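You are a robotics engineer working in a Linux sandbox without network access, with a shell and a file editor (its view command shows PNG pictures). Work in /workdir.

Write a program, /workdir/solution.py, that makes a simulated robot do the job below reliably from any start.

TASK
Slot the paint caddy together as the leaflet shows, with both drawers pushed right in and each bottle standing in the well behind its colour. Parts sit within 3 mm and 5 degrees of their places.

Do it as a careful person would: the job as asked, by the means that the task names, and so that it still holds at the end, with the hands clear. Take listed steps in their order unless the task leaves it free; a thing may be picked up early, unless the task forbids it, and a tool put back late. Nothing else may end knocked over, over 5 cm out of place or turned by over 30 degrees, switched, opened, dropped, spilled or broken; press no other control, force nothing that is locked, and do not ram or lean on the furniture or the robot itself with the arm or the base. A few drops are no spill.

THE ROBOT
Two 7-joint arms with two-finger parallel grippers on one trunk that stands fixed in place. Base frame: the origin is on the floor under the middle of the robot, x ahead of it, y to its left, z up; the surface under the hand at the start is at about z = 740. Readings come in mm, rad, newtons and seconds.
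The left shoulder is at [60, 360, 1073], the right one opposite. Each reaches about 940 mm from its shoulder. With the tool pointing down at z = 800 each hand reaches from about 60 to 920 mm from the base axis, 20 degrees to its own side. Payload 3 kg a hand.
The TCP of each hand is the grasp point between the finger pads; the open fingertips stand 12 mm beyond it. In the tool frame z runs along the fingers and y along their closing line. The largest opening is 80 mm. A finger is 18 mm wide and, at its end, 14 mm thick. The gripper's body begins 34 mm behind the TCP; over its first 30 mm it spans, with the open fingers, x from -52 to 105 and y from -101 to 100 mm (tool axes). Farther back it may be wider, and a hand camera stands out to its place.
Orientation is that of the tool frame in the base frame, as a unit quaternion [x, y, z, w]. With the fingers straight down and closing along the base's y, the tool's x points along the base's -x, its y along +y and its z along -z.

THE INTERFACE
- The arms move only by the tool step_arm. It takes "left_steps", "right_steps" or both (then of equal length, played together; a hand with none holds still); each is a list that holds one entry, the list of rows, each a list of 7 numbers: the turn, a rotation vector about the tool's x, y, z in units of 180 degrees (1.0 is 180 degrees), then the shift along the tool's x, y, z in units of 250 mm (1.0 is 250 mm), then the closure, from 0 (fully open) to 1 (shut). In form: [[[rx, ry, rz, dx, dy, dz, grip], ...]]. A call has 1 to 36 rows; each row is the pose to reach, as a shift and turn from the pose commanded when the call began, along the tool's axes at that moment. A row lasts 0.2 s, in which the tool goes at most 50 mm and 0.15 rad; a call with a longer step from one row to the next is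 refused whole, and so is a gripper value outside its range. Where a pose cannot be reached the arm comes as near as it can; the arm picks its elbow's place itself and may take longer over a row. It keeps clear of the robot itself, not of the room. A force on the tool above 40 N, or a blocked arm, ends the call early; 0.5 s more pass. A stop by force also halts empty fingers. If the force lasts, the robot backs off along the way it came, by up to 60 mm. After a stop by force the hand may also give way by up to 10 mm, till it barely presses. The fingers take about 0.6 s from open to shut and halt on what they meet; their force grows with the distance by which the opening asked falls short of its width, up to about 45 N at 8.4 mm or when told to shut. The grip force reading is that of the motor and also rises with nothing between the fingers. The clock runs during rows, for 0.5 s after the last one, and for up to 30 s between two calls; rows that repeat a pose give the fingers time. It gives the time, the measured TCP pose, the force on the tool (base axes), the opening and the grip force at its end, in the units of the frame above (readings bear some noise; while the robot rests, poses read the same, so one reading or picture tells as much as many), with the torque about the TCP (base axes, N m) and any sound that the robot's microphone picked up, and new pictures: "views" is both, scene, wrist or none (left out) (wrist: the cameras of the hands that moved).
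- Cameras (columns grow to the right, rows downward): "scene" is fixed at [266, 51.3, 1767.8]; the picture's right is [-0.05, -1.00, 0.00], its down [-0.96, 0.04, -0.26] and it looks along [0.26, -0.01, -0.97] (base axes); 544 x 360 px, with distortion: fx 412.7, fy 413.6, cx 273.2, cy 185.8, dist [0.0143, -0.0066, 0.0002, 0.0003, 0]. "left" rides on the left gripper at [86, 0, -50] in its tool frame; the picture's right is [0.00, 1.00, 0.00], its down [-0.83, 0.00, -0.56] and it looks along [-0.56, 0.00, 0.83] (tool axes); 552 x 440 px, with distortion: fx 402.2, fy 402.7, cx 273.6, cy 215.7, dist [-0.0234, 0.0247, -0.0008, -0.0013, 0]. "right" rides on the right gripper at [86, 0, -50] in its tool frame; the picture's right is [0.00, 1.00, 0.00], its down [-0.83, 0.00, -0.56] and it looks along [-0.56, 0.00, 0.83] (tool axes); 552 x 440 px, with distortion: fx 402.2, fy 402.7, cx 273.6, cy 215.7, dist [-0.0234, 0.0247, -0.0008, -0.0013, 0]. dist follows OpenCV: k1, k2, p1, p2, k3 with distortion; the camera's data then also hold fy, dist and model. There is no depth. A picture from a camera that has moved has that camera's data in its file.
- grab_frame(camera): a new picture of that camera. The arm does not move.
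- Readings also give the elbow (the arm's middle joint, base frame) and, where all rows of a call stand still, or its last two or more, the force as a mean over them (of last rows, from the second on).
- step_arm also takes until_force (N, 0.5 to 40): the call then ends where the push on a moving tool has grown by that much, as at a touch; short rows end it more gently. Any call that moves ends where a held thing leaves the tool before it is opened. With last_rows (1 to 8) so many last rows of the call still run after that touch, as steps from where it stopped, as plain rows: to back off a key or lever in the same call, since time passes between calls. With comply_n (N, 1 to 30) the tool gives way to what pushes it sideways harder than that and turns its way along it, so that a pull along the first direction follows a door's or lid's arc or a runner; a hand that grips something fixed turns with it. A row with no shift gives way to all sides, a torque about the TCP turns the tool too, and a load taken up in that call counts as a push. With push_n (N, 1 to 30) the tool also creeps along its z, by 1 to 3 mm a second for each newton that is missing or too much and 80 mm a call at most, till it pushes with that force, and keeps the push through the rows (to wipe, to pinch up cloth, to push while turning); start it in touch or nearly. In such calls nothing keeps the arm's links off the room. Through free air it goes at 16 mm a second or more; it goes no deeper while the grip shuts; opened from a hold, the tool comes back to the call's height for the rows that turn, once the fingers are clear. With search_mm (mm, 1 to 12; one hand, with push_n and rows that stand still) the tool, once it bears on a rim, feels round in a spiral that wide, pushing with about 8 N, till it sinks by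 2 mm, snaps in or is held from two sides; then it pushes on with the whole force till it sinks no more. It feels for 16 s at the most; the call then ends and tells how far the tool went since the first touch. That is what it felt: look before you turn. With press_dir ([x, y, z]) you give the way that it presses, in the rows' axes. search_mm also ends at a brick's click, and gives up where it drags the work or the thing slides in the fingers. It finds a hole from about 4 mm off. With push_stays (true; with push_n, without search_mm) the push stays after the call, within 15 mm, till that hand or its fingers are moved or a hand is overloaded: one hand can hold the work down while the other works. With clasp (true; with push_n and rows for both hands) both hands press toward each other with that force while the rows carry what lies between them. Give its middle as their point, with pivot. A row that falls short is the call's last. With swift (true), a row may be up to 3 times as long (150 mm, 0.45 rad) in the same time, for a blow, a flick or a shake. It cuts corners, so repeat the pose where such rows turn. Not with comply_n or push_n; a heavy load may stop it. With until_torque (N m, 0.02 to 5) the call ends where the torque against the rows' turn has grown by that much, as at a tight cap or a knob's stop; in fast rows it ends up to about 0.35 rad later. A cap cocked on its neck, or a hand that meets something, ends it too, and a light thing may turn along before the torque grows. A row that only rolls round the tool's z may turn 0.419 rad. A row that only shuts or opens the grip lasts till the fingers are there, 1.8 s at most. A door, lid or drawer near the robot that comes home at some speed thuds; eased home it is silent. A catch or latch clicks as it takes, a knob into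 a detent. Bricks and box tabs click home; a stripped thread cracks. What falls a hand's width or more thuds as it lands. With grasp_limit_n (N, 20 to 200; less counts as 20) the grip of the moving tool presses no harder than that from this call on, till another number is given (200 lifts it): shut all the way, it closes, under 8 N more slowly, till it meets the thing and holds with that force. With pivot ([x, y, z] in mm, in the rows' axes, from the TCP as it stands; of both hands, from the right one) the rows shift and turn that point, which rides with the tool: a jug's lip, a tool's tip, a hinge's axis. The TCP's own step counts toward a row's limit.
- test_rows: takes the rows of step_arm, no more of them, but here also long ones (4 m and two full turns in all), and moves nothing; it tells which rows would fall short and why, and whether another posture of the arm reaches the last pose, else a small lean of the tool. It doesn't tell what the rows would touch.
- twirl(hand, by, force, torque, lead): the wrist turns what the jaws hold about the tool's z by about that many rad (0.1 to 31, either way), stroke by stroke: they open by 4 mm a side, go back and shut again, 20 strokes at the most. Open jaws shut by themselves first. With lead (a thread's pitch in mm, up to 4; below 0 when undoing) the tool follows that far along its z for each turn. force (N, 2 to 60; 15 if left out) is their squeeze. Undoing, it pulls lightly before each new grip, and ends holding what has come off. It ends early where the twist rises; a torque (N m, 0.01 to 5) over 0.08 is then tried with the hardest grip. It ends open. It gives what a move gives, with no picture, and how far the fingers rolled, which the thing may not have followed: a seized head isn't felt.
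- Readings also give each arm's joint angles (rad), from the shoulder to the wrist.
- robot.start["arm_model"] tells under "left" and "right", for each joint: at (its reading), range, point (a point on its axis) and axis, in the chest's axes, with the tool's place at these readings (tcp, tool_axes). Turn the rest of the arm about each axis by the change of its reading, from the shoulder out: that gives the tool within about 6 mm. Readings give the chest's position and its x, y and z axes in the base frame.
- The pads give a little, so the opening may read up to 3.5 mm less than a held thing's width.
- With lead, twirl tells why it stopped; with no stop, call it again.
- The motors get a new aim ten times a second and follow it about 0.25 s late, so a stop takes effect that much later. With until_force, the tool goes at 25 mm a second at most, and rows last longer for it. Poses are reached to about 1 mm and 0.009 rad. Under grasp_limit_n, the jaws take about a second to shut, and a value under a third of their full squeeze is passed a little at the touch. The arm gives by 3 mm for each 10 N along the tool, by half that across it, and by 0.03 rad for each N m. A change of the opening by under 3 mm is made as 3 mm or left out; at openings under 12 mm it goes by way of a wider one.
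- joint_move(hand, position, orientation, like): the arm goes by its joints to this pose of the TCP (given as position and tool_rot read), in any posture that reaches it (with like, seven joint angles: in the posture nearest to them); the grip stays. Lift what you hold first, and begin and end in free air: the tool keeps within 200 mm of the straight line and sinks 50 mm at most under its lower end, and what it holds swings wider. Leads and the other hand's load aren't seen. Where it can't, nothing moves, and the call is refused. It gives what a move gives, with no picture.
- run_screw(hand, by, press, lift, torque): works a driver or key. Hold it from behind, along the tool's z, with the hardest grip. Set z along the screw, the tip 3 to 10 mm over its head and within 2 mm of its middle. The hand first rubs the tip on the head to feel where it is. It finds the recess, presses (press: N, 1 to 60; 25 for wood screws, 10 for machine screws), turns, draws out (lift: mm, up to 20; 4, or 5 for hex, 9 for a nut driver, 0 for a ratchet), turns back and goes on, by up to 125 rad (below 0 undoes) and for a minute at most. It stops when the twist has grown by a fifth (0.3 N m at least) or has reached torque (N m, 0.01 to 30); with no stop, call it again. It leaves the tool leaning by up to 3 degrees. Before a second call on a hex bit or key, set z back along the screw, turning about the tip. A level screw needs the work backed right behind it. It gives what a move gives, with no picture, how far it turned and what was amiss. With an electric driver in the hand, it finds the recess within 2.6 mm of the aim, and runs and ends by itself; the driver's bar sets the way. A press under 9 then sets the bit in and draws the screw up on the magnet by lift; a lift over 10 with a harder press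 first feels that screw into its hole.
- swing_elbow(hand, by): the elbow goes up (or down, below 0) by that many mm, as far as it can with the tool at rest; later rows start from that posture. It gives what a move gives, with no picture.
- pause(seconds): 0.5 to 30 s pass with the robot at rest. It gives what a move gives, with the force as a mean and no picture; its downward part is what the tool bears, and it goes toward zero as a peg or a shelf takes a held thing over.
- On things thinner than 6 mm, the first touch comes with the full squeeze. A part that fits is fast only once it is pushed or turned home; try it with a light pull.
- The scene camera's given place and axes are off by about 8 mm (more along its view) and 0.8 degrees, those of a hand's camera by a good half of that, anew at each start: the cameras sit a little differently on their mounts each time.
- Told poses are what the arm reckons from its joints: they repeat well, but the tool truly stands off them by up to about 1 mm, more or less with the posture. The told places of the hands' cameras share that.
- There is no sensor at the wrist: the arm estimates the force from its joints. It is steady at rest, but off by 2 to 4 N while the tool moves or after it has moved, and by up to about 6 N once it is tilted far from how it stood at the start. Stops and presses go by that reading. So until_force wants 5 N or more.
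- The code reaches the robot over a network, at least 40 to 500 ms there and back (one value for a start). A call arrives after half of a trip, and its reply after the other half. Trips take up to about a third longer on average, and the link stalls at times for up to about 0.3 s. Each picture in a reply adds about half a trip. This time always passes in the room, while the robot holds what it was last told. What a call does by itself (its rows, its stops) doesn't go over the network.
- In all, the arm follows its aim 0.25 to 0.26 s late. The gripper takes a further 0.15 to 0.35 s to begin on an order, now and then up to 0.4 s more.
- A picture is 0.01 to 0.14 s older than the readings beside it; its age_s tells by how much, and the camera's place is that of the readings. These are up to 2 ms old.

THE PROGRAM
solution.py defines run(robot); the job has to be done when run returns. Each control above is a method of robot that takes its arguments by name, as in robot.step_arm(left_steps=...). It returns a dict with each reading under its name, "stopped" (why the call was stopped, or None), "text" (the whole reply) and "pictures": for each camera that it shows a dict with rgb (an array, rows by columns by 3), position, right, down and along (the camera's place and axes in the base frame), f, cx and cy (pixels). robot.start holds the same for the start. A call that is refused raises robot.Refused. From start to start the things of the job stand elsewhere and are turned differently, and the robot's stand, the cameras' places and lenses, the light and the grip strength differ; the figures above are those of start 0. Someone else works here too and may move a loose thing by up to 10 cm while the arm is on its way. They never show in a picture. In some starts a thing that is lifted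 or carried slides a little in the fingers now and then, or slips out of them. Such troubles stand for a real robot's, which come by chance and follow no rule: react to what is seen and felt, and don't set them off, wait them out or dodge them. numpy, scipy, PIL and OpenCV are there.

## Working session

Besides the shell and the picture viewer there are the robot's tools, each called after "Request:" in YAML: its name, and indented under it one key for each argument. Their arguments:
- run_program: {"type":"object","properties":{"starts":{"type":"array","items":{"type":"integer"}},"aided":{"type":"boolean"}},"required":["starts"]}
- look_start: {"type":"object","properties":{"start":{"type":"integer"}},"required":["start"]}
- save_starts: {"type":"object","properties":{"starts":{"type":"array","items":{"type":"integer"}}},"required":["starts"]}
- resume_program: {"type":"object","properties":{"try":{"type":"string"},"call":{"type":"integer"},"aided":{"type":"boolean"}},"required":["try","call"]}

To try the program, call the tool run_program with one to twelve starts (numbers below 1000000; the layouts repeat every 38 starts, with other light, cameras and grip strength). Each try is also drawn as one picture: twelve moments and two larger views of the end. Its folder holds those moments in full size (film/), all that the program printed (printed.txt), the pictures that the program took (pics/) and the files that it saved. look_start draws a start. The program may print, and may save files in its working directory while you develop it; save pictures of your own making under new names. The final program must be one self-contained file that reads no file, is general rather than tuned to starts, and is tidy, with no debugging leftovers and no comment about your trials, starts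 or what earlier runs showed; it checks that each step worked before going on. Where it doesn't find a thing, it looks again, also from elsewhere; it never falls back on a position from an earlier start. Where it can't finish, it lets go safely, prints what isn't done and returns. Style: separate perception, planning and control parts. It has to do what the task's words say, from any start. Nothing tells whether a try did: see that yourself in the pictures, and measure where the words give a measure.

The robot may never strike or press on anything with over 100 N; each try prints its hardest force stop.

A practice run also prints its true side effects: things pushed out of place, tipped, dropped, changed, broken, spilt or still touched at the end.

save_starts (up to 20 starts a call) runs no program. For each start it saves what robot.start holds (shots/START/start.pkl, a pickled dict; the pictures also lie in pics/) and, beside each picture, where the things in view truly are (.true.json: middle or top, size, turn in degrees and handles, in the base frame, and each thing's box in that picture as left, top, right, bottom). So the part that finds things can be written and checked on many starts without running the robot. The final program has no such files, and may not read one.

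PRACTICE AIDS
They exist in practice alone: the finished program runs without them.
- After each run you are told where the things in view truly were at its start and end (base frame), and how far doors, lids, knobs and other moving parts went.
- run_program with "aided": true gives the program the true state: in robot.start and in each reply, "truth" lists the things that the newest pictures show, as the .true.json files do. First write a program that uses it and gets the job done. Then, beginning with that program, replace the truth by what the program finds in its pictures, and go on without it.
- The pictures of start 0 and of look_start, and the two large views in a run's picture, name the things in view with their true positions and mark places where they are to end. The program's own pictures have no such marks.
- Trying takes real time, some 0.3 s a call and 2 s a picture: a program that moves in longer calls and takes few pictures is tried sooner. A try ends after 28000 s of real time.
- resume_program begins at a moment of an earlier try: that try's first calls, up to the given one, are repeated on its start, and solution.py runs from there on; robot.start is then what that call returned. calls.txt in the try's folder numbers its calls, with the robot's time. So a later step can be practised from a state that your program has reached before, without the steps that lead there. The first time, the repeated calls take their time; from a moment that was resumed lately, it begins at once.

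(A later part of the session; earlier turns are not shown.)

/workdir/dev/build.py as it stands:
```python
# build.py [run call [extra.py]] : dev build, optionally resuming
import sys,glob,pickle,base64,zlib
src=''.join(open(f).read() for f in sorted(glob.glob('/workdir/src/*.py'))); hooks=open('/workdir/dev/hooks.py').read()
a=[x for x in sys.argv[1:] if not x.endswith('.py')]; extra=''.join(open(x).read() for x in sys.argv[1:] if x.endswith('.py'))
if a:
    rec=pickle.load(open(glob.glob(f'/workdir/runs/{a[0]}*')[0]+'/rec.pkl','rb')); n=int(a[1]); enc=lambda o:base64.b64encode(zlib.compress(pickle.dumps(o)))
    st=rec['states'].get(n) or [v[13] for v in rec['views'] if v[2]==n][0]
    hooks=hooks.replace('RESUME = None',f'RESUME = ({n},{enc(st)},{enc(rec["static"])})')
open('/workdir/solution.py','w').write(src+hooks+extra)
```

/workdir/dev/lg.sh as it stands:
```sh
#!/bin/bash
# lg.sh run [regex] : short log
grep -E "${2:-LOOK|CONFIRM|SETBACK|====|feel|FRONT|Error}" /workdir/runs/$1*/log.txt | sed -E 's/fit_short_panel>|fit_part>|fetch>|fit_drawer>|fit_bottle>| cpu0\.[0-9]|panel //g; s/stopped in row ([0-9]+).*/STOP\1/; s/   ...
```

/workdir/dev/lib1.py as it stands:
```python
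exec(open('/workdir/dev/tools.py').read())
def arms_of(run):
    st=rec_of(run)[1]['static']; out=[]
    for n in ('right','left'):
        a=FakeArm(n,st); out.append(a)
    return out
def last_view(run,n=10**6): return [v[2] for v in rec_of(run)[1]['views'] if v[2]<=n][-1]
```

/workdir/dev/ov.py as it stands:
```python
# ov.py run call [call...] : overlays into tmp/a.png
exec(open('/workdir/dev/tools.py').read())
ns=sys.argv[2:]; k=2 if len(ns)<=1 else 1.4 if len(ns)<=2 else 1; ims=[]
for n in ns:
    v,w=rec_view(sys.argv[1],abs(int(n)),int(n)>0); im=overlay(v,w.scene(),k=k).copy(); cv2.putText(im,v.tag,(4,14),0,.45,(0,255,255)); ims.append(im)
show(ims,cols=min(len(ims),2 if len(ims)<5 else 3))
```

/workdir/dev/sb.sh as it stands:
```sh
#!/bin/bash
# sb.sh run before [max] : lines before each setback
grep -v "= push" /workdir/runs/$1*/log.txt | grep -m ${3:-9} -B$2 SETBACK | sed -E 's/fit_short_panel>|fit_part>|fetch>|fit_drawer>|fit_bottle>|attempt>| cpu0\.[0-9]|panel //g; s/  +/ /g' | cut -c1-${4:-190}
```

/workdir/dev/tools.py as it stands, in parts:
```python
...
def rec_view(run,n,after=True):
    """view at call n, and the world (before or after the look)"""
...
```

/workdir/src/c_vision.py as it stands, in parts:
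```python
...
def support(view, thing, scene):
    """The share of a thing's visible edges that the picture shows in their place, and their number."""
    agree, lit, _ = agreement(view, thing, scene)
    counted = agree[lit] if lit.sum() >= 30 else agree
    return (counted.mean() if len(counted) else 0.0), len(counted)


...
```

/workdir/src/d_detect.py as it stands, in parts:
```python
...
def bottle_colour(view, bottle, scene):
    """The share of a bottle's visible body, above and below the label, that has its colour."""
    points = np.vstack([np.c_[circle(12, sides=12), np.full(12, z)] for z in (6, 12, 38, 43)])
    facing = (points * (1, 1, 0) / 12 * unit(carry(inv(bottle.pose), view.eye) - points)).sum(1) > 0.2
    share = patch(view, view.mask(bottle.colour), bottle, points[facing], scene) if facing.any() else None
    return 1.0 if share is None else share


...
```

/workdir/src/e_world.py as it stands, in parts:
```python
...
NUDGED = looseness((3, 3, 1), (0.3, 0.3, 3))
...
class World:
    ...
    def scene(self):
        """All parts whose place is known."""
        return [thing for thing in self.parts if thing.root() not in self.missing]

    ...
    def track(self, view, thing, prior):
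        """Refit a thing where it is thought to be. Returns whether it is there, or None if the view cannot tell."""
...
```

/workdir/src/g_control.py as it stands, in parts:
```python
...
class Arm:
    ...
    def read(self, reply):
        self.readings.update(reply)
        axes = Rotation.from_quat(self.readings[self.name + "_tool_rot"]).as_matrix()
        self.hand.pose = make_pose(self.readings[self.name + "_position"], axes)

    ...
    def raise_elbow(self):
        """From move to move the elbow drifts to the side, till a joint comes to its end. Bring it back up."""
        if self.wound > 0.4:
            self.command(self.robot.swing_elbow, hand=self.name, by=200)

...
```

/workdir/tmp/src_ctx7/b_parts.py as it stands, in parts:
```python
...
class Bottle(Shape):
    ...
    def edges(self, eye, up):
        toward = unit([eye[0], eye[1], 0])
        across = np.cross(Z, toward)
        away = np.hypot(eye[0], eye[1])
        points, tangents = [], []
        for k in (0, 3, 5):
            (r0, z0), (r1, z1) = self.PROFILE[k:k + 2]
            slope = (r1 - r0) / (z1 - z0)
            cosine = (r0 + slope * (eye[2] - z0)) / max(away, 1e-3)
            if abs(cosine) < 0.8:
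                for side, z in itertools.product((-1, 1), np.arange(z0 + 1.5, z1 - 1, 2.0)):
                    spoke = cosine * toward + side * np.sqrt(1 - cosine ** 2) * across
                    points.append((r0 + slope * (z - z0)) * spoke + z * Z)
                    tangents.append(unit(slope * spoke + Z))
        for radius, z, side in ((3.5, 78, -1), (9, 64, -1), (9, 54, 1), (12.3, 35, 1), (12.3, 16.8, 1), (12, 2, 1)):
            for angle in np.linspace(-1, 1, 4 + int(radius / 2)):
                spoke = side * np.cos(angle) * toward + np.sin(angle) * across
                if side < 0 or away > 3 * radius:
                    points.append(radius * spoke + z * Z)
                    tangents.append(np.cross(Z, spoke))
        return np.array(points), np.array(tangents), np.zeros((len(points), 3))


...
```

Request:
run_program:
  starts: [32,0,1,2,3,4,5,6]
  aided: true

```text
start 32: the program ran to its end; ended at 614 s after 318 calls; force stops 0; side effects: none; picture: runs/032_start32/film.png
truly, at the start (base frame, mm): slotted caddy base middle [755.0, -87.0, 748.0], turned -14.0 degrees; short upright panel middle [536.0, 126.0, 778.0], turned -70.0 degrees; short upright panel middle [575.0, 140.0, 778.0], turned -70.0 degrees; short upright panel middle [615.0, 155.0, 778.0], turned -70.0 degrees; long back panel middle [654.0, 169.0, 778.0], turned -70.0 degrees; caddy top middle [421.0, -228.0, 751.0], turned 94.0 degrees; small caddy drawer middle [771.0, -283.0, 761.0], turned 134.0 degrees; small caddy drawer middle [607.0, -263.0, 761.0], turned -86.0 degrees; sealed red wash middle [740.0, 43.0, 779.0], turned -138.0 degrees; sealed green wash middle [572.0, -70.0, 779.0], turned 103.0 degrees; sealed blue wash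 middle [936.0, -319.0, 779.0], turned 152.0 degrees; panel holder middle [595.0, 148.0, 748.0], turned -70.0 degrees; pink mould half middle [630.0, 410.0, 749.0], turned -97.0 degrees; clamp bar middle [730.0, 375.0, 745.0], turned -87.0 degrees
truly, at the end (base frame, mm): slotted caddy base middle [665.0, -39.0, 748.0], turned -73.0 degrees; short upright panel middle [662.0, -40.0, 778.0], turned -163.0 degrees; short upright panel middle [642.0, 23.0, 778.0], turned 17.0 degrees; short upright panel middle [681.0, -103.0, 778.0], turned -163.0 degrees; long back panel middle [697.0, -29.0, 778.0], turned -73.0 degrees; caddy top middle [666.0, -38.0, 812.0], turned -73.0 degrees; small caddy drawer middle [652.0, -8.0, 777.0], turned -73.0 degrees; sealed red wash middle [740.0, 43.0, 779.0], turned -138.0 degrees; sealed blue wash middle [936.0, -319.0, 779.0], turned 152.0 degrees; pink mould half middle [630.0, 410.0, 749.0], turned -97.0 degrees; model barrel middle [525.0, -715.0, 752.0], turned -90.0 degrees
blue bottle: the blue bottle has been moved
blue bottle: the blue bottle has been moved
blue bottle: the blue bottle has been moved
blue bottle: the blue bottle has been moved
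blue bottle: the blue bottle has been moved
blue bottle: the blue bottle has been moved
blue bottle: the blue bottle has been moved
blue bottle: the blue bottle has been moved
Not done: blue bottle, green bottle, red bottle, last check

start 0: the program ran to its end; ended at 423 s after 266 calls; force stops 0; side effects: none; picture: runs/032_start0/film.png
truly, at the start (base frame, mm): slotted caddy base middle [506.0, 57.0, 748.0], turned -8.0 degrees; short upright panel middle [533.0, 224.0, 778.0], turned -55.0 degrees; short upright panel middle [567.0, 248.0, 778.0], turned -55.0 degrees; short upright panel middle [602.0, 272.0, 778.0], turned -55.0 degrees; long back panel middle [636.0, 296.0, 778.0], turned -55.0 degrees; caddy top middle [711.0, -199.0, 751.0], turned -86.0 degrees; small caddy drawer middle [451.0, -110.0, 761.0], turned 26.0 degrees; small caddy drawer middle [578.0, -227.0, 761.0], turned -92.0 degrees; sealed red wash middle [664.0, 25.0, 779.0], turned -91.0 degrees; sealed green wash middle [718.0, -76.0, 779.0], turned 150.0 degrees; sealed blue wash middle [622.0, -53.0, 779.0], turned -6.0 degrees; panel holder middle [585.0, 260.0, 748.0], turned -55.0 degrees; pink mould half middle [580.0, 510.0, 749.0], turned -97.0 degrees; clamp bar middle [680.0, 475.0, 745.0], turned -87.0 degrees
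truly, at the end (base frame, mm): slotted caddy base middle [503.0, 60.0, 748.0], turned -73.0 degrees; short upright panel middle [500.0, 60.0, 778.0], turned -163.0 degrees; short upright panel middle [481.0, 122.0, 778.0], turned 17.0 degrees; short upright panel middle [519.0, -4.0, 778.0], turned 17.0 degrees; long back panel middle [535.0, 70.0, 778.0], turned -73.0 degrees; caddy top middle [504.0, 61.0, 812.0], turned -73.0 degrees; small caddy drawer middle [510.0, 29.0, 777.0], turned -73.0 degrees; small caddy drawer middle [491.0, 91.0, 777.0], turned -73.0 degrees; sealed red wash middle [489.0, 95.0, 849.0], turned -170.0 degrees; sealed green wash middle [500.0, 60.0, 848.0], turned -102.0 degrees; sealed blue wash middle [511.0, 23.0, 849.0], turned -43.0 degrees; model barrel middle [475.0, -615.0, 752.0], turned -90.0 degrees; pink mould half middle [580.0, 510.0, 749.0], turned -97.0 degrees; figurine middle [565.0, -605.0, 753.0], turned -75.0 degrees; brown box left front ear middle [464.0, -715.0, 741.0], turned to -0.0 degrees (shut 90.0, open 0.0); model altar middle [655.0, -610.0, 750.0], turned -99.0 degrees
truly, parts that move: brown box left side turns from 90 (shut) to 0 (open) degrees: -0 at the start, -0 to -0 on the way, -0 at the end; brown box left front ear turns from 90 (shut) to 0 (open) degrees: -0 at the start, -0 to -0 on the way, -0 at the end
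The caddy is put together.

start 1: the program ran to its end; ended at 469 s after 285 calls; force stops 0; side effects: none; picture: runs/032_start1/film.png
truly, at the start (base frame, mm): slotted caddy base middle [729.0, 25.0, 748.0], turned 8.0 degrees; short upright panel middle [636.0, 176.0, 778.0], turned -72.0 degrees; short upright panel middle [676.0, 188.0, 778.0], turned -72.0 degrees; short upright panel middle [716.0, 201.0, 778.0], turned -72.0 degrees; long back panel middle [756.0, 214.0, 778.0], turned -72.0 degrees; caddy top middle [828.0, -244.0, 751.0], turned 99.0 degrees; small caddy drawer middle [597.0, -176.0, 761.0], turned 149.0 degrees; small caddy drawer middle [701.0, -322.0, 761.0], turned -96.0 degrees; sealed red wash middle [728.0, -110.0, 779.0], turned 106.0 degrees; sealed green wash middle [894.0, -88.0, 779.0], turned 70.0 degrees; sealed blue wash middle [875.0, 101.0, 779.0], turned -25.0 degrees; panel holder middle [696.0, 195.0, 748.0], turned -72.0 degrees; pink mould half middle [680.0, 460.0, 749.0], turned -97.0 degrees; clamp bar middle [780.0, 425.0, 745.0], turned -87.0 degrees
truly, at the end (base frame, mm): slotted caddy base middle [644.0, -22.0, 748.0], turned -103.0 degrees; short upright panel middle [655.0, 43.0, 778.0], turned -13.0 degrees; short upright panel middle [627.0, -85.0, 778.0], turned -13.0 degrees; long back panel middle [677.0, -29.0, 778.0], turned -103.0 degrees; caddy top middle [645.0, -21.0, 812.0], turned -103.0 degrees; small caddy drawer middle [634.0, -53.0, 777.0], turned -103.0 degrees; small caddy drawer middle [649.0, 11.0, 777.0], turned -103.0 degrees; sealed red wash middle [650.0, 17.0, 849.0], turned 48.0 degrees; sealed green wash middle [641.0, -20.0, 849.0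], turned -34.0 degrees; sealed blue wash middle [634.0, -57.0, 849.0], turned -148.0 degrees; model barrel middle [575.0, -665.0, 752.0], turned -90.0 degrees
truly, parts that move: brown box left side turns from 90 (shut) to 0 (open) degrees: -0 at the start, -0 to -0 on the way, -0 at the end
The caddy is put together.

start 2: the program ran to its end; ended at 459 s after 268 calls; force stops 0; side effects: none; picture: runs/032_start2/film.png
truly, at the start (base frame, mm): slotted caddy base middle [622.0, -8.0, 748.0], turned -94.0 degrees; short upright panel middle [558.0, 254.0, 778.0], turned -101.0 degrees; short upright panel middle [599.0, 246.0, 778.0], turned -101.0 degrees; short upright panel middle [640.0, 238.0, 778.0], turned -101.0 degrees; long back panel middle [681.0, 229.0, 778.0], turned -101.0 degrees; caddy top middle [831.0, -189.0, 751.0], turned -43.0 degrees; small caddy drawer middle [664.0, -152.0, 761.0], turned -80.0 degrees; small caddy drawer middle [612.0, -252.0, 761.0], turned -94.0 degrees; sealed red wash middle [874.0, 111.0, 779.0], turned 15.0 degrees; sealed green wash middle [761.0, 73.0, 779.0], turned 126.0 degrees; sealed blue wash middle [772.0, -11.0, 779.0], turned -40.0 degrees; panel holder middle [620.0, 242.0, 748.0], turned -101.0 degrees; pink mould half middle [680.0, 510.0, 749.0], turned -97.0 degrees; clamp bar middle [780.0, 475.0, 745.0], turned -87.0 degrees
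truly, at the end (base frame, mm): slotted caddy base middle [626.0, -9.0, 748.0], turned -93.0 degrees; short upright panel middle [622.0, -9.0, 778.0], turned -3.0 degrees; short upright panel middle [626.0, 57.0, 778.0], turned -3.0 degrees; short upright panel middle [618.0, -75.0, 778.0], turned -3.0 degrees; long back panel middle [659.0, -11.0, 778.0], turned -93.0 degrees; caddy top middle [626.0, -9.0, 812.0], turned -93.0 degrees; small caddy drawer middle [621.0, -41.0, 777.0], turned -93.0 degrees; small caddy drawer middle [625.0, 24.0, 777.0], turned -93.0 degrees; sealed red wash middle [625.0, 28.0, 849.0], turned -67.0 degrees; sealed green wash middle [622.0, -9.0, 848.0], turned 39.0 degrees; sealed blue wash middle [621.0, -47.0, 848.0], turned 77.0 degrees; model barrel middle [575.0, -615.0, 752.0], turned -90.0 degrees; pink mould half middle [680.0, 510.0, 749.0], turned -97.0 degrees; figurine middle [665.0, -605.0, 753.0], turned -75.0 degrees; brown box left front ear middle [564.0, -715.0, 741.0], turned to -0.0 degrees (shut 90.0, open 0.0)
truly, parts that move: brown box left front ear turns from 90 (shut) to 0 (open) degrees: -0 at the start, -0 to -0 on the way, -0 at the end; brown box left side turns from 90 (shut) to 0 (open) degrees: -0 at the start, -0 to -0 on the way, -0 at the end; brown box left back ear turns from 90 (shut) to 0 (open) degrees: 0 at the start, 0 to 0 on the way, 0 at the end
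The caddy is put together.

start 3: the program ran to its end; ended at 552 s after 288 calls; force stops 0; side effects: none; picture: runs/032_start3/film.png
truly, at the start (base frame, mm): slotted caddy base middle [478.0, -174.0, 748.0], turned -94.0 degrees; short upright panel middle [611.0, 247.0, 778.0], turned -95.0 degrees; short upright panel middle [653.0, 243.0, 778.0], turned -95.0 degrees; short upright panel middle [694.0, 239.0, 778.0], turned -95.0 degrees; long back panel middle [736.0, 235.0, 778.0], turned -95.0 degrees; caddy top middle [767.0, -128.0, 751.0], turned -95.0 degrees; small caddy drawer middle [606.0, -136.0, 761.0], turned -75.0 degrees; small caddy drawer middle [646.0, -236.0, 761.0], turned -110.0 degrees; sealed red wash middle [774.0, 2.0, 779.0], turned -134.0 degrees; sealed green wash middle [716.0, 10.0, 779.0], turned 163.0 degrees; sealed blue wash middle [673.0, 66.0, 779.0], turned 16.0 degrees; panel holder middle [673.0, 241.0, 748.0], turned -95.0 degrees
truly, at the end (base frame, mm): slotted caddy base middle [504.0, -82.0, 748.0], turned -105.0 degrees; short upright panel middle [501.0, -81.0, 778.0], turned -15.0 degrees; short upright panel middle [517.0, -18.0, 778.0], turned -15.0 degrees; short upright panel middle [484.0, -145.0, 778.0], turned -14.0 degrees; long back panel middle [537.0, -91.0, 778.0], turned -105.0 degrees; caddy top middle [505.0, -82.0, 811.0], turned -105.0 degrees; small caddy drawer middle [493.0, -113.0, 777.0], turned -105.0 degrees; small caddy drawer middle [510.0, -50.0, 777.0], turned -105.0 degrees; sealed red wash middle [511.0, -45.0, 848.0], turned 154.0 degrees; sealed green wash middle [501.0, -82.0, 848.0], turned -106.0 degrees; sealed blue wash middle [491.0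, -119.0, 848.0], turned 104.0 degrees; model barrel middle [525.0, -615.0, 752.0], turned -90.0 degrees; figurine middle [615.0, -605.0, 753.0], turned -75.0 degrees; brown box left front ear middle [514.0, -715.0, 741.0], turned to -0.0 degrees (shut 90.0, open 0.0)
truly, parts that move: brown box left front ear turns from 90 (shut) to 0 (open) degrees: -0 at the start, -0 to -0 on the way, -0 at the end
second drawer: the drawer has slipped out of the fingers
The caddy is put together.

start 4: the program ran to its end; ended at 494 s after 270 calls; force stops 0; side effects: none; picture: runs/032_start4/film.png
truly, at the start (base frame, mm): slotted caddy base middle [539.0, 87.0, 748.0], turned 10.0 degrees; short upright panel middle [516.0, 244.0, 778.0], turned -86.0 degrees; short upright panel middle [558.0, 247.0, 778.0], turned -86.0 degrees; short upright panel middle [600.0, 250.0, 778.0], turned -86.0 degrees; long back panel middle [642.0, 253.0, 778.0], turned -86.0 degrees; caddy top middle [723.0, -49.0, 751.0], turned 146.0 degrees; small caddy drawer middle [565.0, -71.0, 761.0], turned -94.0 degrees; small caddy drawer middle [535.0, -175.0, 761.0], turned 82.0 degrees; sealed red wash middle [405.0, -14.0, 779.0], turned -165.0 degrees; sealed green wash middle [733.0, 125.0, 779.0], turned -13.0 degrees; sealed blue wash middle [739.0, 226.0, 779.0], turned -129.0 degrees; panel holder middle [579.0, 249.0, 748.0], turned -86.0 degrees; pink mould half middle [580.0, 560.0, 749.0], turned -97.0 degrees; clamp bar middle [680.0, 525.0, 745.0], turned -87.0 degrees
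truly, at the end (base frame, mm): slotted caddy base middle [425.0, 102.0, 748.0], turned -89.0 degrees; short upright panel middle [420.0, 167.0, 778.0], turned -179.0 degrees; long back panel middle [458.0, 103.0, 778.0], turned -89.0 degrees; caddy top middle [426.0, 102.0, 812.0], turned -89.0 degrees; sealed red wash middle [421.0, 140.0, 849.0], turned -167.0 degrees; sealed green wash middle [422.0, 101.0, 848.0], turned -102.0 degrees; sealed blue wash middle [422.0, 63.0, 849.0], turned -115.0 degrees; model barrel middle [475.0, -565.0, 752.0], turned -90.0 degrees; figurine middle [565.0, -555.0, 753.0], turned -75.0 degrees; pink mould half middle [580.0, 560.0, 749.0], turned -97.0 degrees; brown box left front ear middle [464.0, -665.0, 741.0], turned to -0.0 degrees (shut 90.0, open 0.0); brown box left side middle [551.0, -664.0, 741.0], turned to -0.0 degrees (shut 90.0, open 0.0); model altar middle [655.0, -560.0, 750.0], turned -99.0 degrees; clamp bar middle [680.0, 525.0, 745.0], turned -87.0 degrees; panel holder middle [579.0, 249.0, 748.0], turned -86.0 degrees; brown box inner wall middle [412.0, -765.0, 741.0], turned to -0.0 degrees (shut 90.0, open 0.0)
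truly, parts that move: brown box left side turns from 90 (shut) to 0 (open) degrees: -0 at the start, -0 to -0 on the way, -0 at the end; brown box left front ear turns from 90 (shut) to 0 (open) degrees: -0 at the start, -0 to -0 on the way, -0 at the end; brown box inner wall turns from 90 (shut) to 0 (open) degrees: -0 at the start, -0 to -0 on the way, -0 at the end
The caddy is put together.

start 5: the program ran to its end; ended at 765 s after 389 calls; force stops 0; side effects: none; picture: runs/032_start5/film.png
truly, at the start (base frame, mm): slotted caddy base middle [634.0, -100.0, 748.0], turned -127.0 degrees; short upright panel middle [608.0, 110.0, 778.0], turned -83.0 degrees; short upright panel middle [649.0, 115.0, 778.0], turned -83.0 degrees; short upright panel middle [691.0, 120.0, 778.0], turned -83.0 degrees; long back panel middle [733.0, 125.0, 778.0], turned -83.0 degrees; caddy top middle [756.0, -434.0, 751.0], turned -47.0 degrees; small caddy drawer middle [472.0, -178.0, 761.0], turned -105.0 degrees; small caddy drawer middle [451.0, -340.0, 761.0], turned -129.0 degrees; sealed red wash middle [617.0, -301.0, 779.0], turned -61.0 degrees; sealed green wash middle [673.0, -308.0, 779.0], turned 155.0 degrees; sealed blue wash middle [455.0, -1.0, 779.0], turned 20.0 degrees; panel holder middle [670.0, 118.0, 748.0], turned -83.0 degrees; clamp bar middle [680.0, 325.0, 745.0], turned -87.0 degrees; pink mould half middle [580.0, 360.0, 749.0], turned -97.0 degrees; sealed casting stone tub middle [950.0, 205.0, 813.0], turned -98.0 degrees
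truly, at the end (base frame, mm): slotted caddy base middle [663.0, -99.0, 748.0], turned -90.0 degrees; short upright panel middle [660.0, -99.0, 778.0], turned 1.0 degrees; short upright panel middle [660.0, -165.0, 778.0], turned -180.0 degrees; long back panel middle [697.0, -99.0, 778.0], turned -90.0 degrees; caddy top middle [664.0, -99.0, 812.0], turned -90.0 degrees; small caddy drawer middle [661.0, -132.0, 777.0], turned -90.0 degrees; sealed red wash middle [660.0, -60.0, 849.0], turned 22.0 degrees; sealed green wash middle [660.0, -99.0, 849.0], turned -117.0 degrees; sealed blue wash middle [660.0, -137.0, 849.0], turned 34.0 degrees; pink mould half middle [580.0, 360.0, 749.0], turned -97.0 degrees; mould clamp base middle [625.0, 540.0, 774.0], turned -90.0 degrees; model barrel middle [475.0, -765.0, 752.0], turned -90.0 degrees
blue bottle: the blue bottle has slipped out of the fingers
blue bottle: the blue bottle has slipped out of the fingers
The caddy is put together.

start 6: the program ran to its end; ended at 541 s after 291 calls; force stops 0; side effects: none; picture: runs/032_start6/film.png
truly, at the start (base frame, mm): slotted caddy base middle [802.0, -62.0, 748.0], turned -179.0 degrees; short upright panel middle [705.0, 165.0, 778.0], turned -111.0 degrees; short upright panel middle [744.0, 150.0, 778.0], turned -111.0 degrees; short upright panel middle [784.0, 135.0, 778.0], turned -111.0 degrees; long back panel middle [823.0, 120.0, 778.0], turned -111.0 degrees; caddy top middle [880.0, -257.0, 751.0], turned -91.0 degrees; small caddy drawer middle [705.0, -202.0, 761.0], turned -90.0 degrees; small caddy drawer middle [750.0, -344.0, 761.0], turned 4.0 degrees; sealed red wash middle [663.0, -288.0, 779.0], turned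 77.0 degrees; sealed green wash middle [902.0, 105.0, 779.0], turned -125.0 degrees; sealed blue wash middle [616.0, -119.0, 779.0], turned -163.0 degrees; panel holder middle [764.0, 143.0, 748.0], turned -111.0 degrees; pink mould half middle [730.0, 410.0, 749.0], turned -97.0 degrees; clamp bar middle [830.0, 375.0, 745.0], turned -87.0 degrees
truly, at the end (base frame, mm): slotted caddy base middle [586.0, -4.0, 748.0], turned -121.0 degrees; short upright panel middle [548.0, -58.0, 778.0], turned -31.0 degrees; long back panel middle [614.0, -21.0, 778.0], turned 59.0 degrees; caddy top middle [587.0, -3.0, 812.0], turned -121.0 degrees; sealed red wash middle [602.0, 31.0, 849.0], turned 141.0 degrees; sealed green wash middle [583.0, -2.0, 849.0], turned 125.0 degrees; sealed blue wash middle [564.0, -34.0, 849.0], turned 52.0 degrees
The caddy is put together.
```

```bash
cd /workdir; python dev/st.py 032 | cut -c1-170 | grep -v "start32" | head -40; bash dev/sb.sh 032_start32 6 1 | sed -E 's/ J \[.*//'
```

```text
032_start0 J1 1.1 J3 0.5 swing 3 jm 0 picks 10 hover 10 lineup 11 feel 8 dr 4 conf F/N 0 0 reach 0 front [-37.2, -37.2]
032_start1 J1 1.1 J3 0.8 swing 6 jm 4 picks 11 hover 10 lineup 10 feel 8 dr 4 conf F/N 0 0 reach 0 front [-37.5, -37.5]
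032_start2 J1 0.9 J3 1.0 swing 7 jm 1 picks 11 hover 10 lineup 11 feel 8 dr 4 conf F/N 0 0 reach 0 front [-37.6, -37.2]
032_start3 J1 1.1 J3 0.7 swing 6 jm 2 picks 11 hover 10 lineup 11 feel 8 dr 4 conf F/N 0 0 reach 0 front [-37.4, -37.1]
     182 348.1 SETBACK set_down>travel>go>move the drawer has slipped out of the fingers
032_start4 J1 1.1 J3 0.7 swing 10 jm 3 picks 10 hover 10 lineup 10 feel 8 dr 4 conf F/N 0 0 reach 0 front [-37.9, -37.5]
      97  180.2 HELD short panel d=[ 0.59 0.13 12.17] r=[-0.1 -0.48 -0.05] sup=[ 0.85 46. ] cpu0.3
032_start5 J1 2.9 J3 2.6 swing 10 jm 5 picks 15 hover 10 lineup 11 feel 8 dr 4 conf F/N 0 0 reach 0 front [-37.1, -37.2]
     232 446.1 SETBACK fetch>pick>lift>move the blue bottle has slipped out of the fingers
     240 461.4 SPACE blue bottle fallen [443.43 12.06 752.6 ] tilt 91.0
     283 559.1 SETBACK travel>withdraw>go>move the blue bottle has slipped out of the fingers
     295 584.9 SPACE blue bottle fallen [ 401.71 -500.55 754.8 ] tilt 92.0
032_start6 J1 0.9 J3 1.0 swing 3 jm 2 picks 11 hover 10 lineup 10 feel 8 dr 4 conf F/N 0 0 reach 0 front [-37.2, -37.1]
     243 447.9 SETBACK fetch>park>pick>grip the blue bottle has been moved
     256 473.6 SETBACK fetch>park>pick>grip the blue bottle has been moved
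     267 496.8 SETBACK fetch>park>pick>grip the blue bottle has been moved
     277 518.9 SETBACK fetch>park>pick>grip the blue bottle has been moved
     287 541.1 SETBACK fetch>park>pick>grip the blue bottle has been moved
     297 562.9 SETBACK fetch>park>pick>grip the blue bottle has been moved
     307 585.0 SETBACK fetch>park>pick>grip the blue bottle has been moved
     317 607.3 SETBACK fetch>park>pick>grip the blue bottle has been moved
 239 436.5 PICK blue bottle 5.7 r w24 lean 60>60 tcp [ 0. 0. 49.]
 240 439.0 r park>pick>grip>set_opening 2 [582.8, -61.5, 921.7] F [0, 1, -1] w 39.9
 241 440.0 r grip>travel>go>raise_elbow swing_elbow [582.8, -61.5, 921.7] F [0, 1, -1] w 39.9
 241 440.0 TEXT right hand out of reach, approached as far as the arm can: row 1 [0.922, 0.344, -0.408, 2.079, 0.182, 0.67, 0.133]
 242 447.9 r grip>travel>go>move 35 [936.3, -319.5, 879.5] F [1, 3, -2] w 39.9
 243 447.9 r LOOK park>pick>grip>expect 
 243 447.9 SETBACK park>pick>grip the blue bottle has been moved
```

```bash
cd /workdir && python dev/ov.py 032_start32 -243 246; bash dev/lg.sh 032_start5 'PICK|SETBACK|SPACE|hand_over|unwind' 200 | sed -E 's/take_stock>//' | awk '$1>=225' | head -40
```

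```text
 232 446.1 SETBACK pick>lift>move the blue bottle has slipped out of the fingers
 240 461.4 SPACE blue bottle fallen [443.43 12.06 752.6 ] tilt 91.0
 240 461.4 PICK blue bottle 2.9 r w24 lean 6>45 tcp [ 6. 0. 10.] l w24 lean 45>0 tcp [ 0. 0. 49.]
 250 493.3 r hand_over>travel>go>move 16 [500.1, -16.0, 988.6] F [0, -2, -1] w 23.2 J [0.1, 0.1, 0.5, 2.3, 1.2, 0.7, -2.0]
 251 493.3 r LOOK park>pick>hand_over HELD blue bottle d=[0. 0. 0.] r=[0. 0. 0.] sup=[0.22 9. ] 
 252 495.2 l park>pick>hand_over>set_opening 2 [400.2, 480.2, 1080.0] F [2, 0, 2] w 47.8 J [-0.2, -0.6, -0.2, 2.6, -0.1, 1.1, -0.3]
 253 499.6 l pick>hand_over>go>move 18 [498.8, 128.8, 1125.1] F [0, -1, 2] w 47.8 J [0.7, -0.3, -0.4, 2.4, 0.8, 0.9, -1.7]
 254 501.4 l park>pick>hand_over>move 5 [499.5, 57.9, 1054.3] F [2, -2, 1] w 47.8 J [0.8, -0.1, -0.3, 2.4, 1.0, 0.8, -1.8]
 256 503.1 l park>pick>hand_over>move 2 [500.8, 45.4, 1041.1] F [2, -1, 2] w 47.8 J [0.8, -0.1, -0.3, 2.4, 1.1, 0.8, -1.9]
 258 506.7 l park>pick>hand_over>feel 12 [500.5, 16.2, 1011.3] F [-1, 0, 2] w 47.8 J [0.8, 0.0, -0.3, 2.3, 1.2, 0.7, -1.9]
 259 508.3 l pick>hand_over>close_on>set_opening 2 [500.7, 16.4, 1011.7] F [-1, 0, 2] w 23.0 J [0.8, 0.0, -0.3, 2.3, 1.2, 0.7, -1.9]
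 260 509.9 r park>pick>hand_over>set_opening 2 [500.1, -15.8, 988.6] F [1, -1, 0] w 42.0 J [0.1, 0.1, 0.5, 2.3, 1.2, 0.7, -2.0]
 261 512.2 r park>pick>hand_over>move 8 [499.5, -129.0, 1101.2] F [-1, 0, 1] w 42.0 J [-0.1, -0.3, 0.3, 2.4, 1.0, 1.1, -1.9]
 262 516.6 r hand_over>withdraw>go>move 18 [398.7, -479.1, 1080.4] F [0, 1, 1] w 42.0 J [-0.7, -0.6, 0.3, 2.6, 0.2, 1.1, -0.5]
 263 516.6 l LOOK park>pick>hand_over HELD blue bottle d=[-0.36 -0.22 -0.33] r=[ 0.05 -0.36 -0. ] sup=[ 0.77 60. ] 
 270 531.5 PICK blue bottle 0.3 r w24 lean 0>0 tcp [ 0. 0. 49.]
 273 538.8 l grip>travel>withdraw>unwind joint_move [399.7, 480.4, 1079.8] F [2, -1, 2] w 36.0 J [-0.2, -0.6, -0.2, 2.6, -0.1, 1.1, -0.3]
 283 559.1 SETBACK travel>withdraw>go>move the blue bottle has slipped out of the fingers
 291 575.3 r view_point>travel>withdraw>unwind joint_move [399.9, -479.9, 1079.4] F [0, 0, 0] w 79.6 J [-0.3, -0.6, 0.0, 2.6, 0.0, 1.1, -0.3]
 295 584.9 SPACE blue bottle fallen [ 401.71 -500.55 754.8 ] tilt 92.0
 295 584.9 PICK blue bottle 5.9 r w24 lean 28>60 tcp [ 6. 0. 10.] l w24 lean 60>0 tcp [ 0. 0. 49.]
 305 615.4 r hand_over>travel>go>move 21 [500.1, -17.9, 991.6] F [1, -1, -1] w 23.0 J [0.2, 0.1, 0.3, 2.3, 1.5, 0.9, -2.3]
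 306 615.4 r LOOK park>pick>hand_over HELD blue bottle d=[0. 0. 0.] r=[-0. -0. 0.] sup=[0. 0.] 
 307 617.4 l park>pick>hand_over>set_opening 2 [399.7, 480.2, 1080.2] F [0, 0, 0] w 48.0 J [-0.2, -0.6, -0.2, 2.6, -0.1, 1.1, -0.3]
 308 620.0 l pick>hand_over>go>move 9 [500.5, 157.7, 1085.3] F [0, -1, 2] w 48.0 J [0.4, -0.2, -0.2, 2.4, 1.2, 1.1, -0.5]
 309 621.7 l park>pick>hand_over>move 5 [500.8, 70.6, 1035.5] F [0, -1, 3] w 48.0 J [0.5, -0.1, -0.1, 2.4, 1.4, 1.0, -0.6]
 311 623.5 l park>pick>hand_over>move 2 [501.0, 55.4, 1026.7] F [0, -2, 2] w 48.0 J [0.5, -0.0, -0.1, 2.4, 1.4, 0.9, -0.6]
 313 627.2 l park>pick>hand_over>feel 12 [500.6, 18.8, 1005.9] F [0, -1, 3] w 48.0 J [0.5, 0.0, -0.1, 2.4, 1.5, 0.9, -0.7]
 314 628.9 l pick>hand_over>close_on>set_opening 2 [500.7, 19.4, 1005.2] F [3, 0, 4] w 23.0 J [0.5, 0.0, -0.1, 2.4, 1.5, 0.9, -0.7]
 315 631.3 r park>pick>hand_over>set_opening 2 [500.1, -19.6, 994.3] F [1, -1, 0] w 42.0 J [0.2, 0.1, 0.3, 2.4, 1.5, 0.9, -2.3]
 316 633.7 r park>pick>hand_over>move 8 [500.1, -157.0, 1072.4] F [1, 0, 0] w 42.0 J [0.0, -0.2, 0.1, 2.4, 1.2, 1.2, -2.2]
 317 638.5 r hand_over>withdraw>go>move 20 [399.4, -479.2, 1079.8] F [0, 0, 0] w 42.0 J [-0.6, -0.6, 0.3, 2.6, 0.2, 1.1, -0.5]
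 318 638.5 l LOOK park>pick>hand_over HELD blue bottle d=[ 0.17 -0.13 -1.68] r=[ 0.07 -0.4 -0. ] sup=[ 0.9 60. ] 
 325 650.8 PICK blue bottle 0.4 r w24 lean 0>0 tcp [ 0. 0. 49.]
 328 658.8 l grip>travel>withdraw>unwind joint_move [400.7, 479.9, 1079.9] F [2, 0, 2] w 36.0 J [-0.2, -0.6, -0.2, 2.6, -0.1, 1.1, -0.3]
 347 687.0 PICK green bottle 0.1 r w24 lean 0>0 tcp [ 0. 0. 49.]
 366 720.4 PICK red bottle 0.3 r w24 lean 0>0 tcp [ 0. 0. 49.]
 389 765.0 r wind_up>attempt>withdraw>unwind joint_move [400.1, -480.0, 1079.9] F [0, 0, 1] w 79.6 J [-0.4, -0.6, 0.0, 2.6, 0.0, 1.1, -0.3]Traceback (most recent call last):
  File "/workdir/dev/ov.py", line 5, in <module>
    v,w=rec_view(sys.argv[1],abs(int(n)),int(n)>0); im=overlay(v,w.scene(),k=k).copy(); cv2.putText(im,v.tag,(4,14),0,.45,(0,255,255)); ims.append(im)
        ~~~~~~~~^^^^^^^^^^^^^^^^^^^^^^^^^^^^^^^^^^
  File "<string>", line 91, in rec_view
IndexError: list index out of range
```

View /workdir/tmp/a.png

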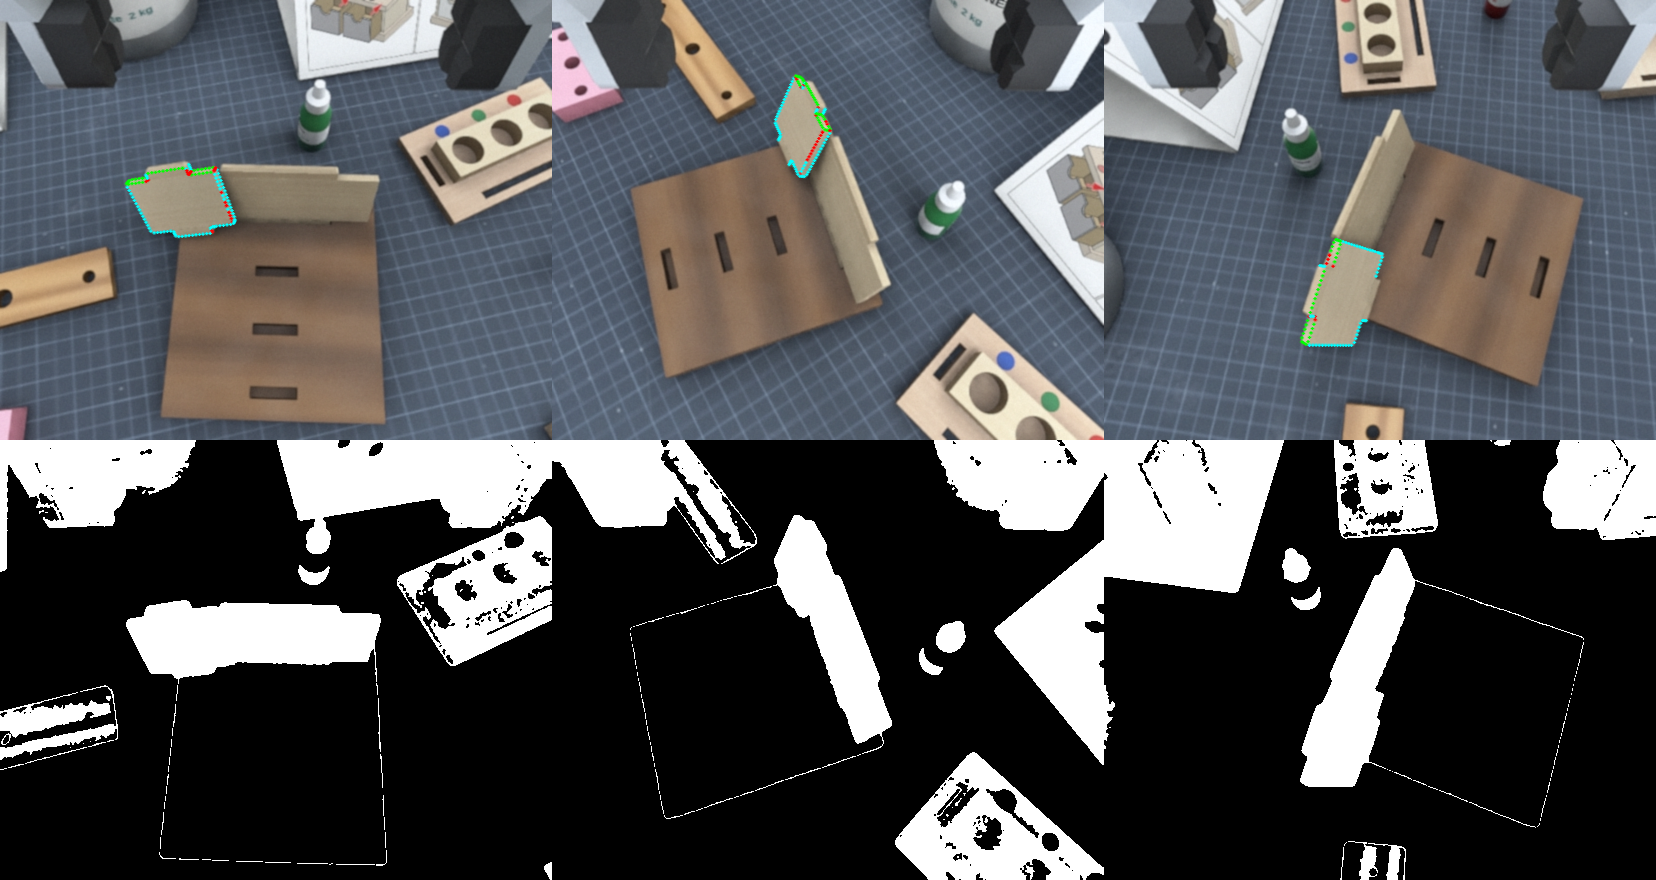

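```bash
cd /workdir && python dev/ov.py 032_start32 -243; bash dev/lg.sh 032_start5 '.' 220 | awk '$1>=270 && $1<=284' | sed -E 's/take_stock>//'
```

```text
 270 531.5 l LOOK park>put_down>set_down holder:0.6/0.4 blue bottle:FOUND[400. 0.] 
 270 531.5 ===== push
 270 531.5 ===== fit_part
 270 531.5 ===== push
 270 531.5 PICK blue bottle 0.3 r w24 lean 0>0 tcp [ 0. 0. 49.]
 271 533.4 r pick>grip>set_opening 2 [398.9, -479.0, 1080.3] F [0, 0, 1] w 48.0 J [-0.7, -0.6, 0.3, 2.6, 0.2, 1.1, -0.5]
 272 536.8 l travel>withdraw>go>move 13 [399.6, 481.2, 1078.5] F [1, 0, 1] w 36.0 J [0.4, -0.8, -0.7, 2.6, -0.5, 1.2, 0.1]
 273 538.8 l grip>travel>withdraw>unwind joint_move [399.7, 480.4, 1079.8] F [2, -1, 2] w 36.0 J [-0.2, -0.6, -0.2, 2.6, -0.1, 1.1, -0.3]
 274 542.5 r grip>travel>go>move 13 [398.7, 0.7, 856.9] F [0, 0, 1] w 48.0 J [-1.3, -0.4, 2.2, 2.4, 0.6, 0.6, 0.5]
 275 542.5 r LOOK pick>grip>expect holder:2.9/0.2 base:0.8/0.7 blue bottle:1.0/0.1 
 276 544.1 r pick>grip>move 2 [398.5, 0.5, 841.4] F [0, -1, 1] w 48.0 J [-1.3, -0.5, 2.2, 2.4, 0.7, 0.6, 0.5]
 277 547.7 r pick>grip>feel 14 [398.7, 0.9, 789.1] F [0, 0, 1] w 48.0 J [-1.5, -0.6, 2.4, 2.3, 0.9, 0.5, 0.3]
 278 547.7 r LOOK pick>grip blue bottle:0.8/0.0 
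 279 549.7 r pick>grip>close_on>set_opening 2 [398.6, 0.9, 789.3] F [0, 0, 1] w 23.0 J [-1.5, -0.6, 2.4, 2.3, 0.9, 0.5, 0.3]
 280 551.1 r pick>move 3 [398.5, 0.7, 800.7] F [0, 0, 0] w 23.0 J [-1.4, -0.6, 2.4, 2.3, 0.8, 0.5, 0.4]
 281 552.8 r pick>lift>move 5 [398.6, 0.6, 894.9] F [0, -1, 0] w 23.0 J [-1.2, -0.3, 2.0, 2.4, 0.5, 0.7, 0.6]
 282 554.0 r travel>withdraw>go>raise_elbow swing_elbow [398.5, 0.7, 894.9] F [0, 0, 1] w 23.0 J [-1.3, -0.3, 2.1, 2.4, 0.4, 0.6, 0.6]
 282 554.0 TEXT right hand out of reach, approached as far as the arm can: row 1 [-1.257, -0.281, 2.1, 2.4, 0.412, 0.641, 0.649]
 283 559.1 r travel>withdraw>go>move 22 [399.7, -479.7, 1080.1] F [1, 0, 2] w 0.0 STOP22
 283 559.1 TEXT heard: thud | STOP22
 283 559.1 SETBACK travel>withdraw>go>move the blue bottle has slipped out of the fingers
 283 559.1 ===== recover
 284 560.5 r attempt>review>recover>set_opening 2 [399.8, -479.7, 1080.2] F [1, 0, 2] w 16.0 J [-2.3, 1.1, 2.2, 2.5, -0.8, 1.5, 0.4]
```

View /workdir/tmp/a.png

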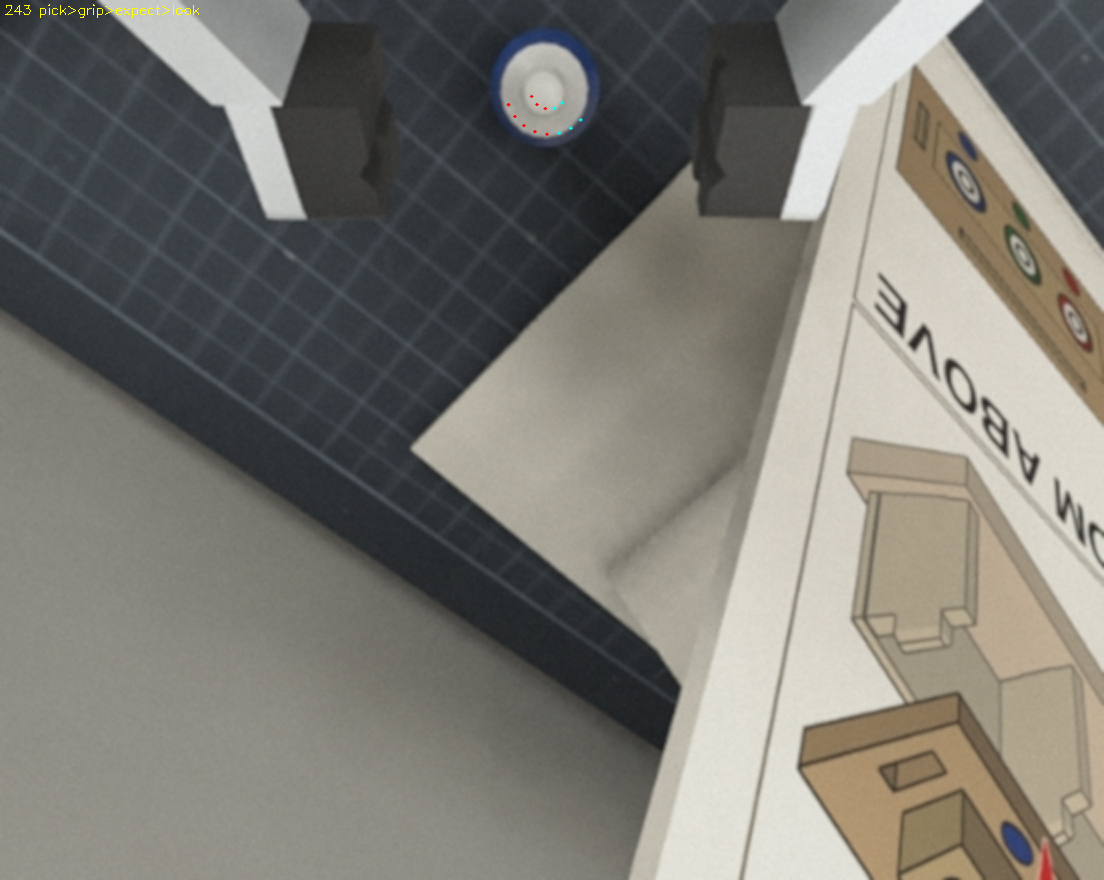

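```bash
cd /workdir && python - <<'E'
p='src/b_parts.py'; s=open(p).read()
old=s[s.index("        for radius, z, side in ((3.5, 78, -1)"):s.index("        return np.array(points), np.array(tangents), np.zeros((len(points), 3))")]
new='''        if away > 36:
            arcs = ((3.5, 78, -1), (9, 64, -1), (9, 54, 1), (12.3, 35, 1), (12.3, 16.8, 1), (12, 2, 1))
            rims = [(radius, z, side * np.cos(angle) * toward + np.sin(angle) * across)
                    for radius, z, side in arcs for angle in np.linspace(-1, 1, 4 + int(radius / 2))]
        else:  # seen along its axis, only the outlines of its body and its cap show
            rims = [(radius, low if spoke @ eye > radius else high, spoke)
                    for radius, low, high in ((12, 2, 46), (8.8, 54, 64)) for spoke in self.symmetry[:, :3, 0]]
        points += [radius * spoke + z * Z for radius, z, spoke in rims]
        tangents += [np.cross(Z, spoke) for _, _, spoke in rims]
'''
s=s.replace(old,new); open(p,'w').write(s)
p='src/g_control.py'; s=open(p).read()
s=s.replace('''        if self.wound > 0.4:
            orientation''','''        if self.wound > 0.2:
            orientation''')
open(p,'w').write(s)
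E
grep -n "def bottle_colour" -A12 src/d_detect.py
cat > dev/e25.py <<'E'
exec(open('/workdir/dev/lib1.py').read())
v,w=rec_view('032_start32',243,False); b=w.bottles[2]; p=b.pose; print(w.track(v,b,NUDGED),(b.pose-p)[:3,3],support(v,b,w.scene()),bottle_colour(v,b,w.scene()))
E
python dev/e25.py; grep -n "=====" runs/032_start32/log.txt | sed -n '14,22p'
```

```text
106:def bottle_colour(view, bottle, scene):
107-    """The share of a bottle's visible body, above and below the label, that has its colour."""
108-    points = np.vstack([np.c_[circle(12, sides=12), np.full(12, z)] for z in (6, 12, 38, 43)])
109-    facing = (points * (1, 1, 0) / 12 * unit(carry(inv(bottle.pose), view.eye) - points)).sum(1) > 0.2
110-    share = patch(view, view.mask(bottle.colour), bottle, points[facing], scene) if facing.any() else None
111-    return 1.0 if share is None else share
112-
113-
114-def dot_colours(view, top, scene):
115-    """The colour of the dot before each well, or None where it is hidden or is none of the three."""
116-    colours = []
117-    for x in WELL_X:
118-        points = np.c_[circle(2.5, x, DOT_Y, 6), np.full(6, PLATE)]
True [ 1.19 -0.26  0.06] (np.float64(1.0), 42) 1.0
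140: 119  213.7 ===== fit_part
141: 119  213.7 ===== push
164: 139  245.4 ===== fit_part
165: 139  245.4 ===== push
187: 158  284.0 ===== fit_drawer
188: 158  284.0 ===== push
211: 179  323.4 ===== push
226: 191  348.8 ===== fit_drawer
227: 191  348.8 ===== push
```

```bash
cd /workdir && grep "=====" runs/032_start32/log.txt | awk '$1>200 && $1<245'; python dev/build.py 032_start32 239
```

```text
 207  376.1 ===== push
 228  411.7 ===== push
 239  436.5 ===== fit_part
 239  436.5 ===== push
 239  436.5 ===== park
 243  447.9 ===== recover
```

Request:
resume_program:
  try: "032_start32"
  call: 239
  aided: true

```text
start 32: the program ran to its end; ended at 596 s after 80 calls; force stops 0; side effects: none; picture: runs/033_start32/film.png
truly, at the start (base frame, mm): slotted caddy base middle [755.0, -87.0, 748.0], turned -14.0 degrees; short upright panel middle [536.0, 126.0, 778.0], turned -70.0 degrees; short upright panel middle [575.0, 140.0, 778.0], turned -70.0 degrees; short upright panel middle [615.0, 155.0, 778.0], turned -70.0 degrees; long back panel middle [654.0, 169.0, 778.0], turned -70.0 degrees; caddy top middle [421.0, -228.0, 751.0], turned 94.0 degrees; small caddy drawer middle [771.0, -283.0, 761.0], turned 134.0 degrees; small caddy drawer middle [607.0, -263.0, 761.0], turned -86.0 degrees; sealed red wash middle [740.0, 43.0, 779.0], turned -138.0 degrees; sealed green wash middle [572.0, -70.0, 779.0], turned 103.0 degrees; sealed blue wash middle [936.0, -319.0, 779.0], turned 152.0 degrees; panel holder middle [595.0, 148.0, 748.0], turned -70.0 degrees; pink mould half middle [630.0, 410.0, 749.0], turned -97.0 degrees; clamp bar middle [730.0, 375.0, 745.0], turned -87.0 degrees
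truly, at the end (base frame, mm): slotted caddy base middle [665.0, -39.0, 748.0], turned -73.0 degrees; short upright panel middle [662.0, -40.0, 778.0], turned -163.0 degrees; short upright panel middle [642.0, 23.0, 778.0], turned 17.0 degrees; short upright panel middle [681.0, -103.0, 778.0], turned -163.0 degrees; long back panel middle [697.0, -29.0, 778.0], turned -73.0 degrees; caddy top middle [666.0, -39.0, 812.0], turned -73.0 degrees; small caddy drawer middle [672.0, -71.0, 777.0], turned -73.0 degrees; small caddy drawer middle [652.0, -8.0, 777.0], turned -73.0 degrees; sealed red wash middle [651.0, -4.0, 849.0], turned -49.0 degrees; sealed green wash middle [663.0, -40.0, 848.0], turned 33.0 degrees; sealed blue wash middle [674.0, -76.0, 849.0], turned 34.0 degrees; pink mould half middle [630.0, 410.0, 749.0], turned -97.0 degrees; model barrel middle [525.0, -715.0, 752.0], turned -90.0 degrees
The caddy is put together.
```

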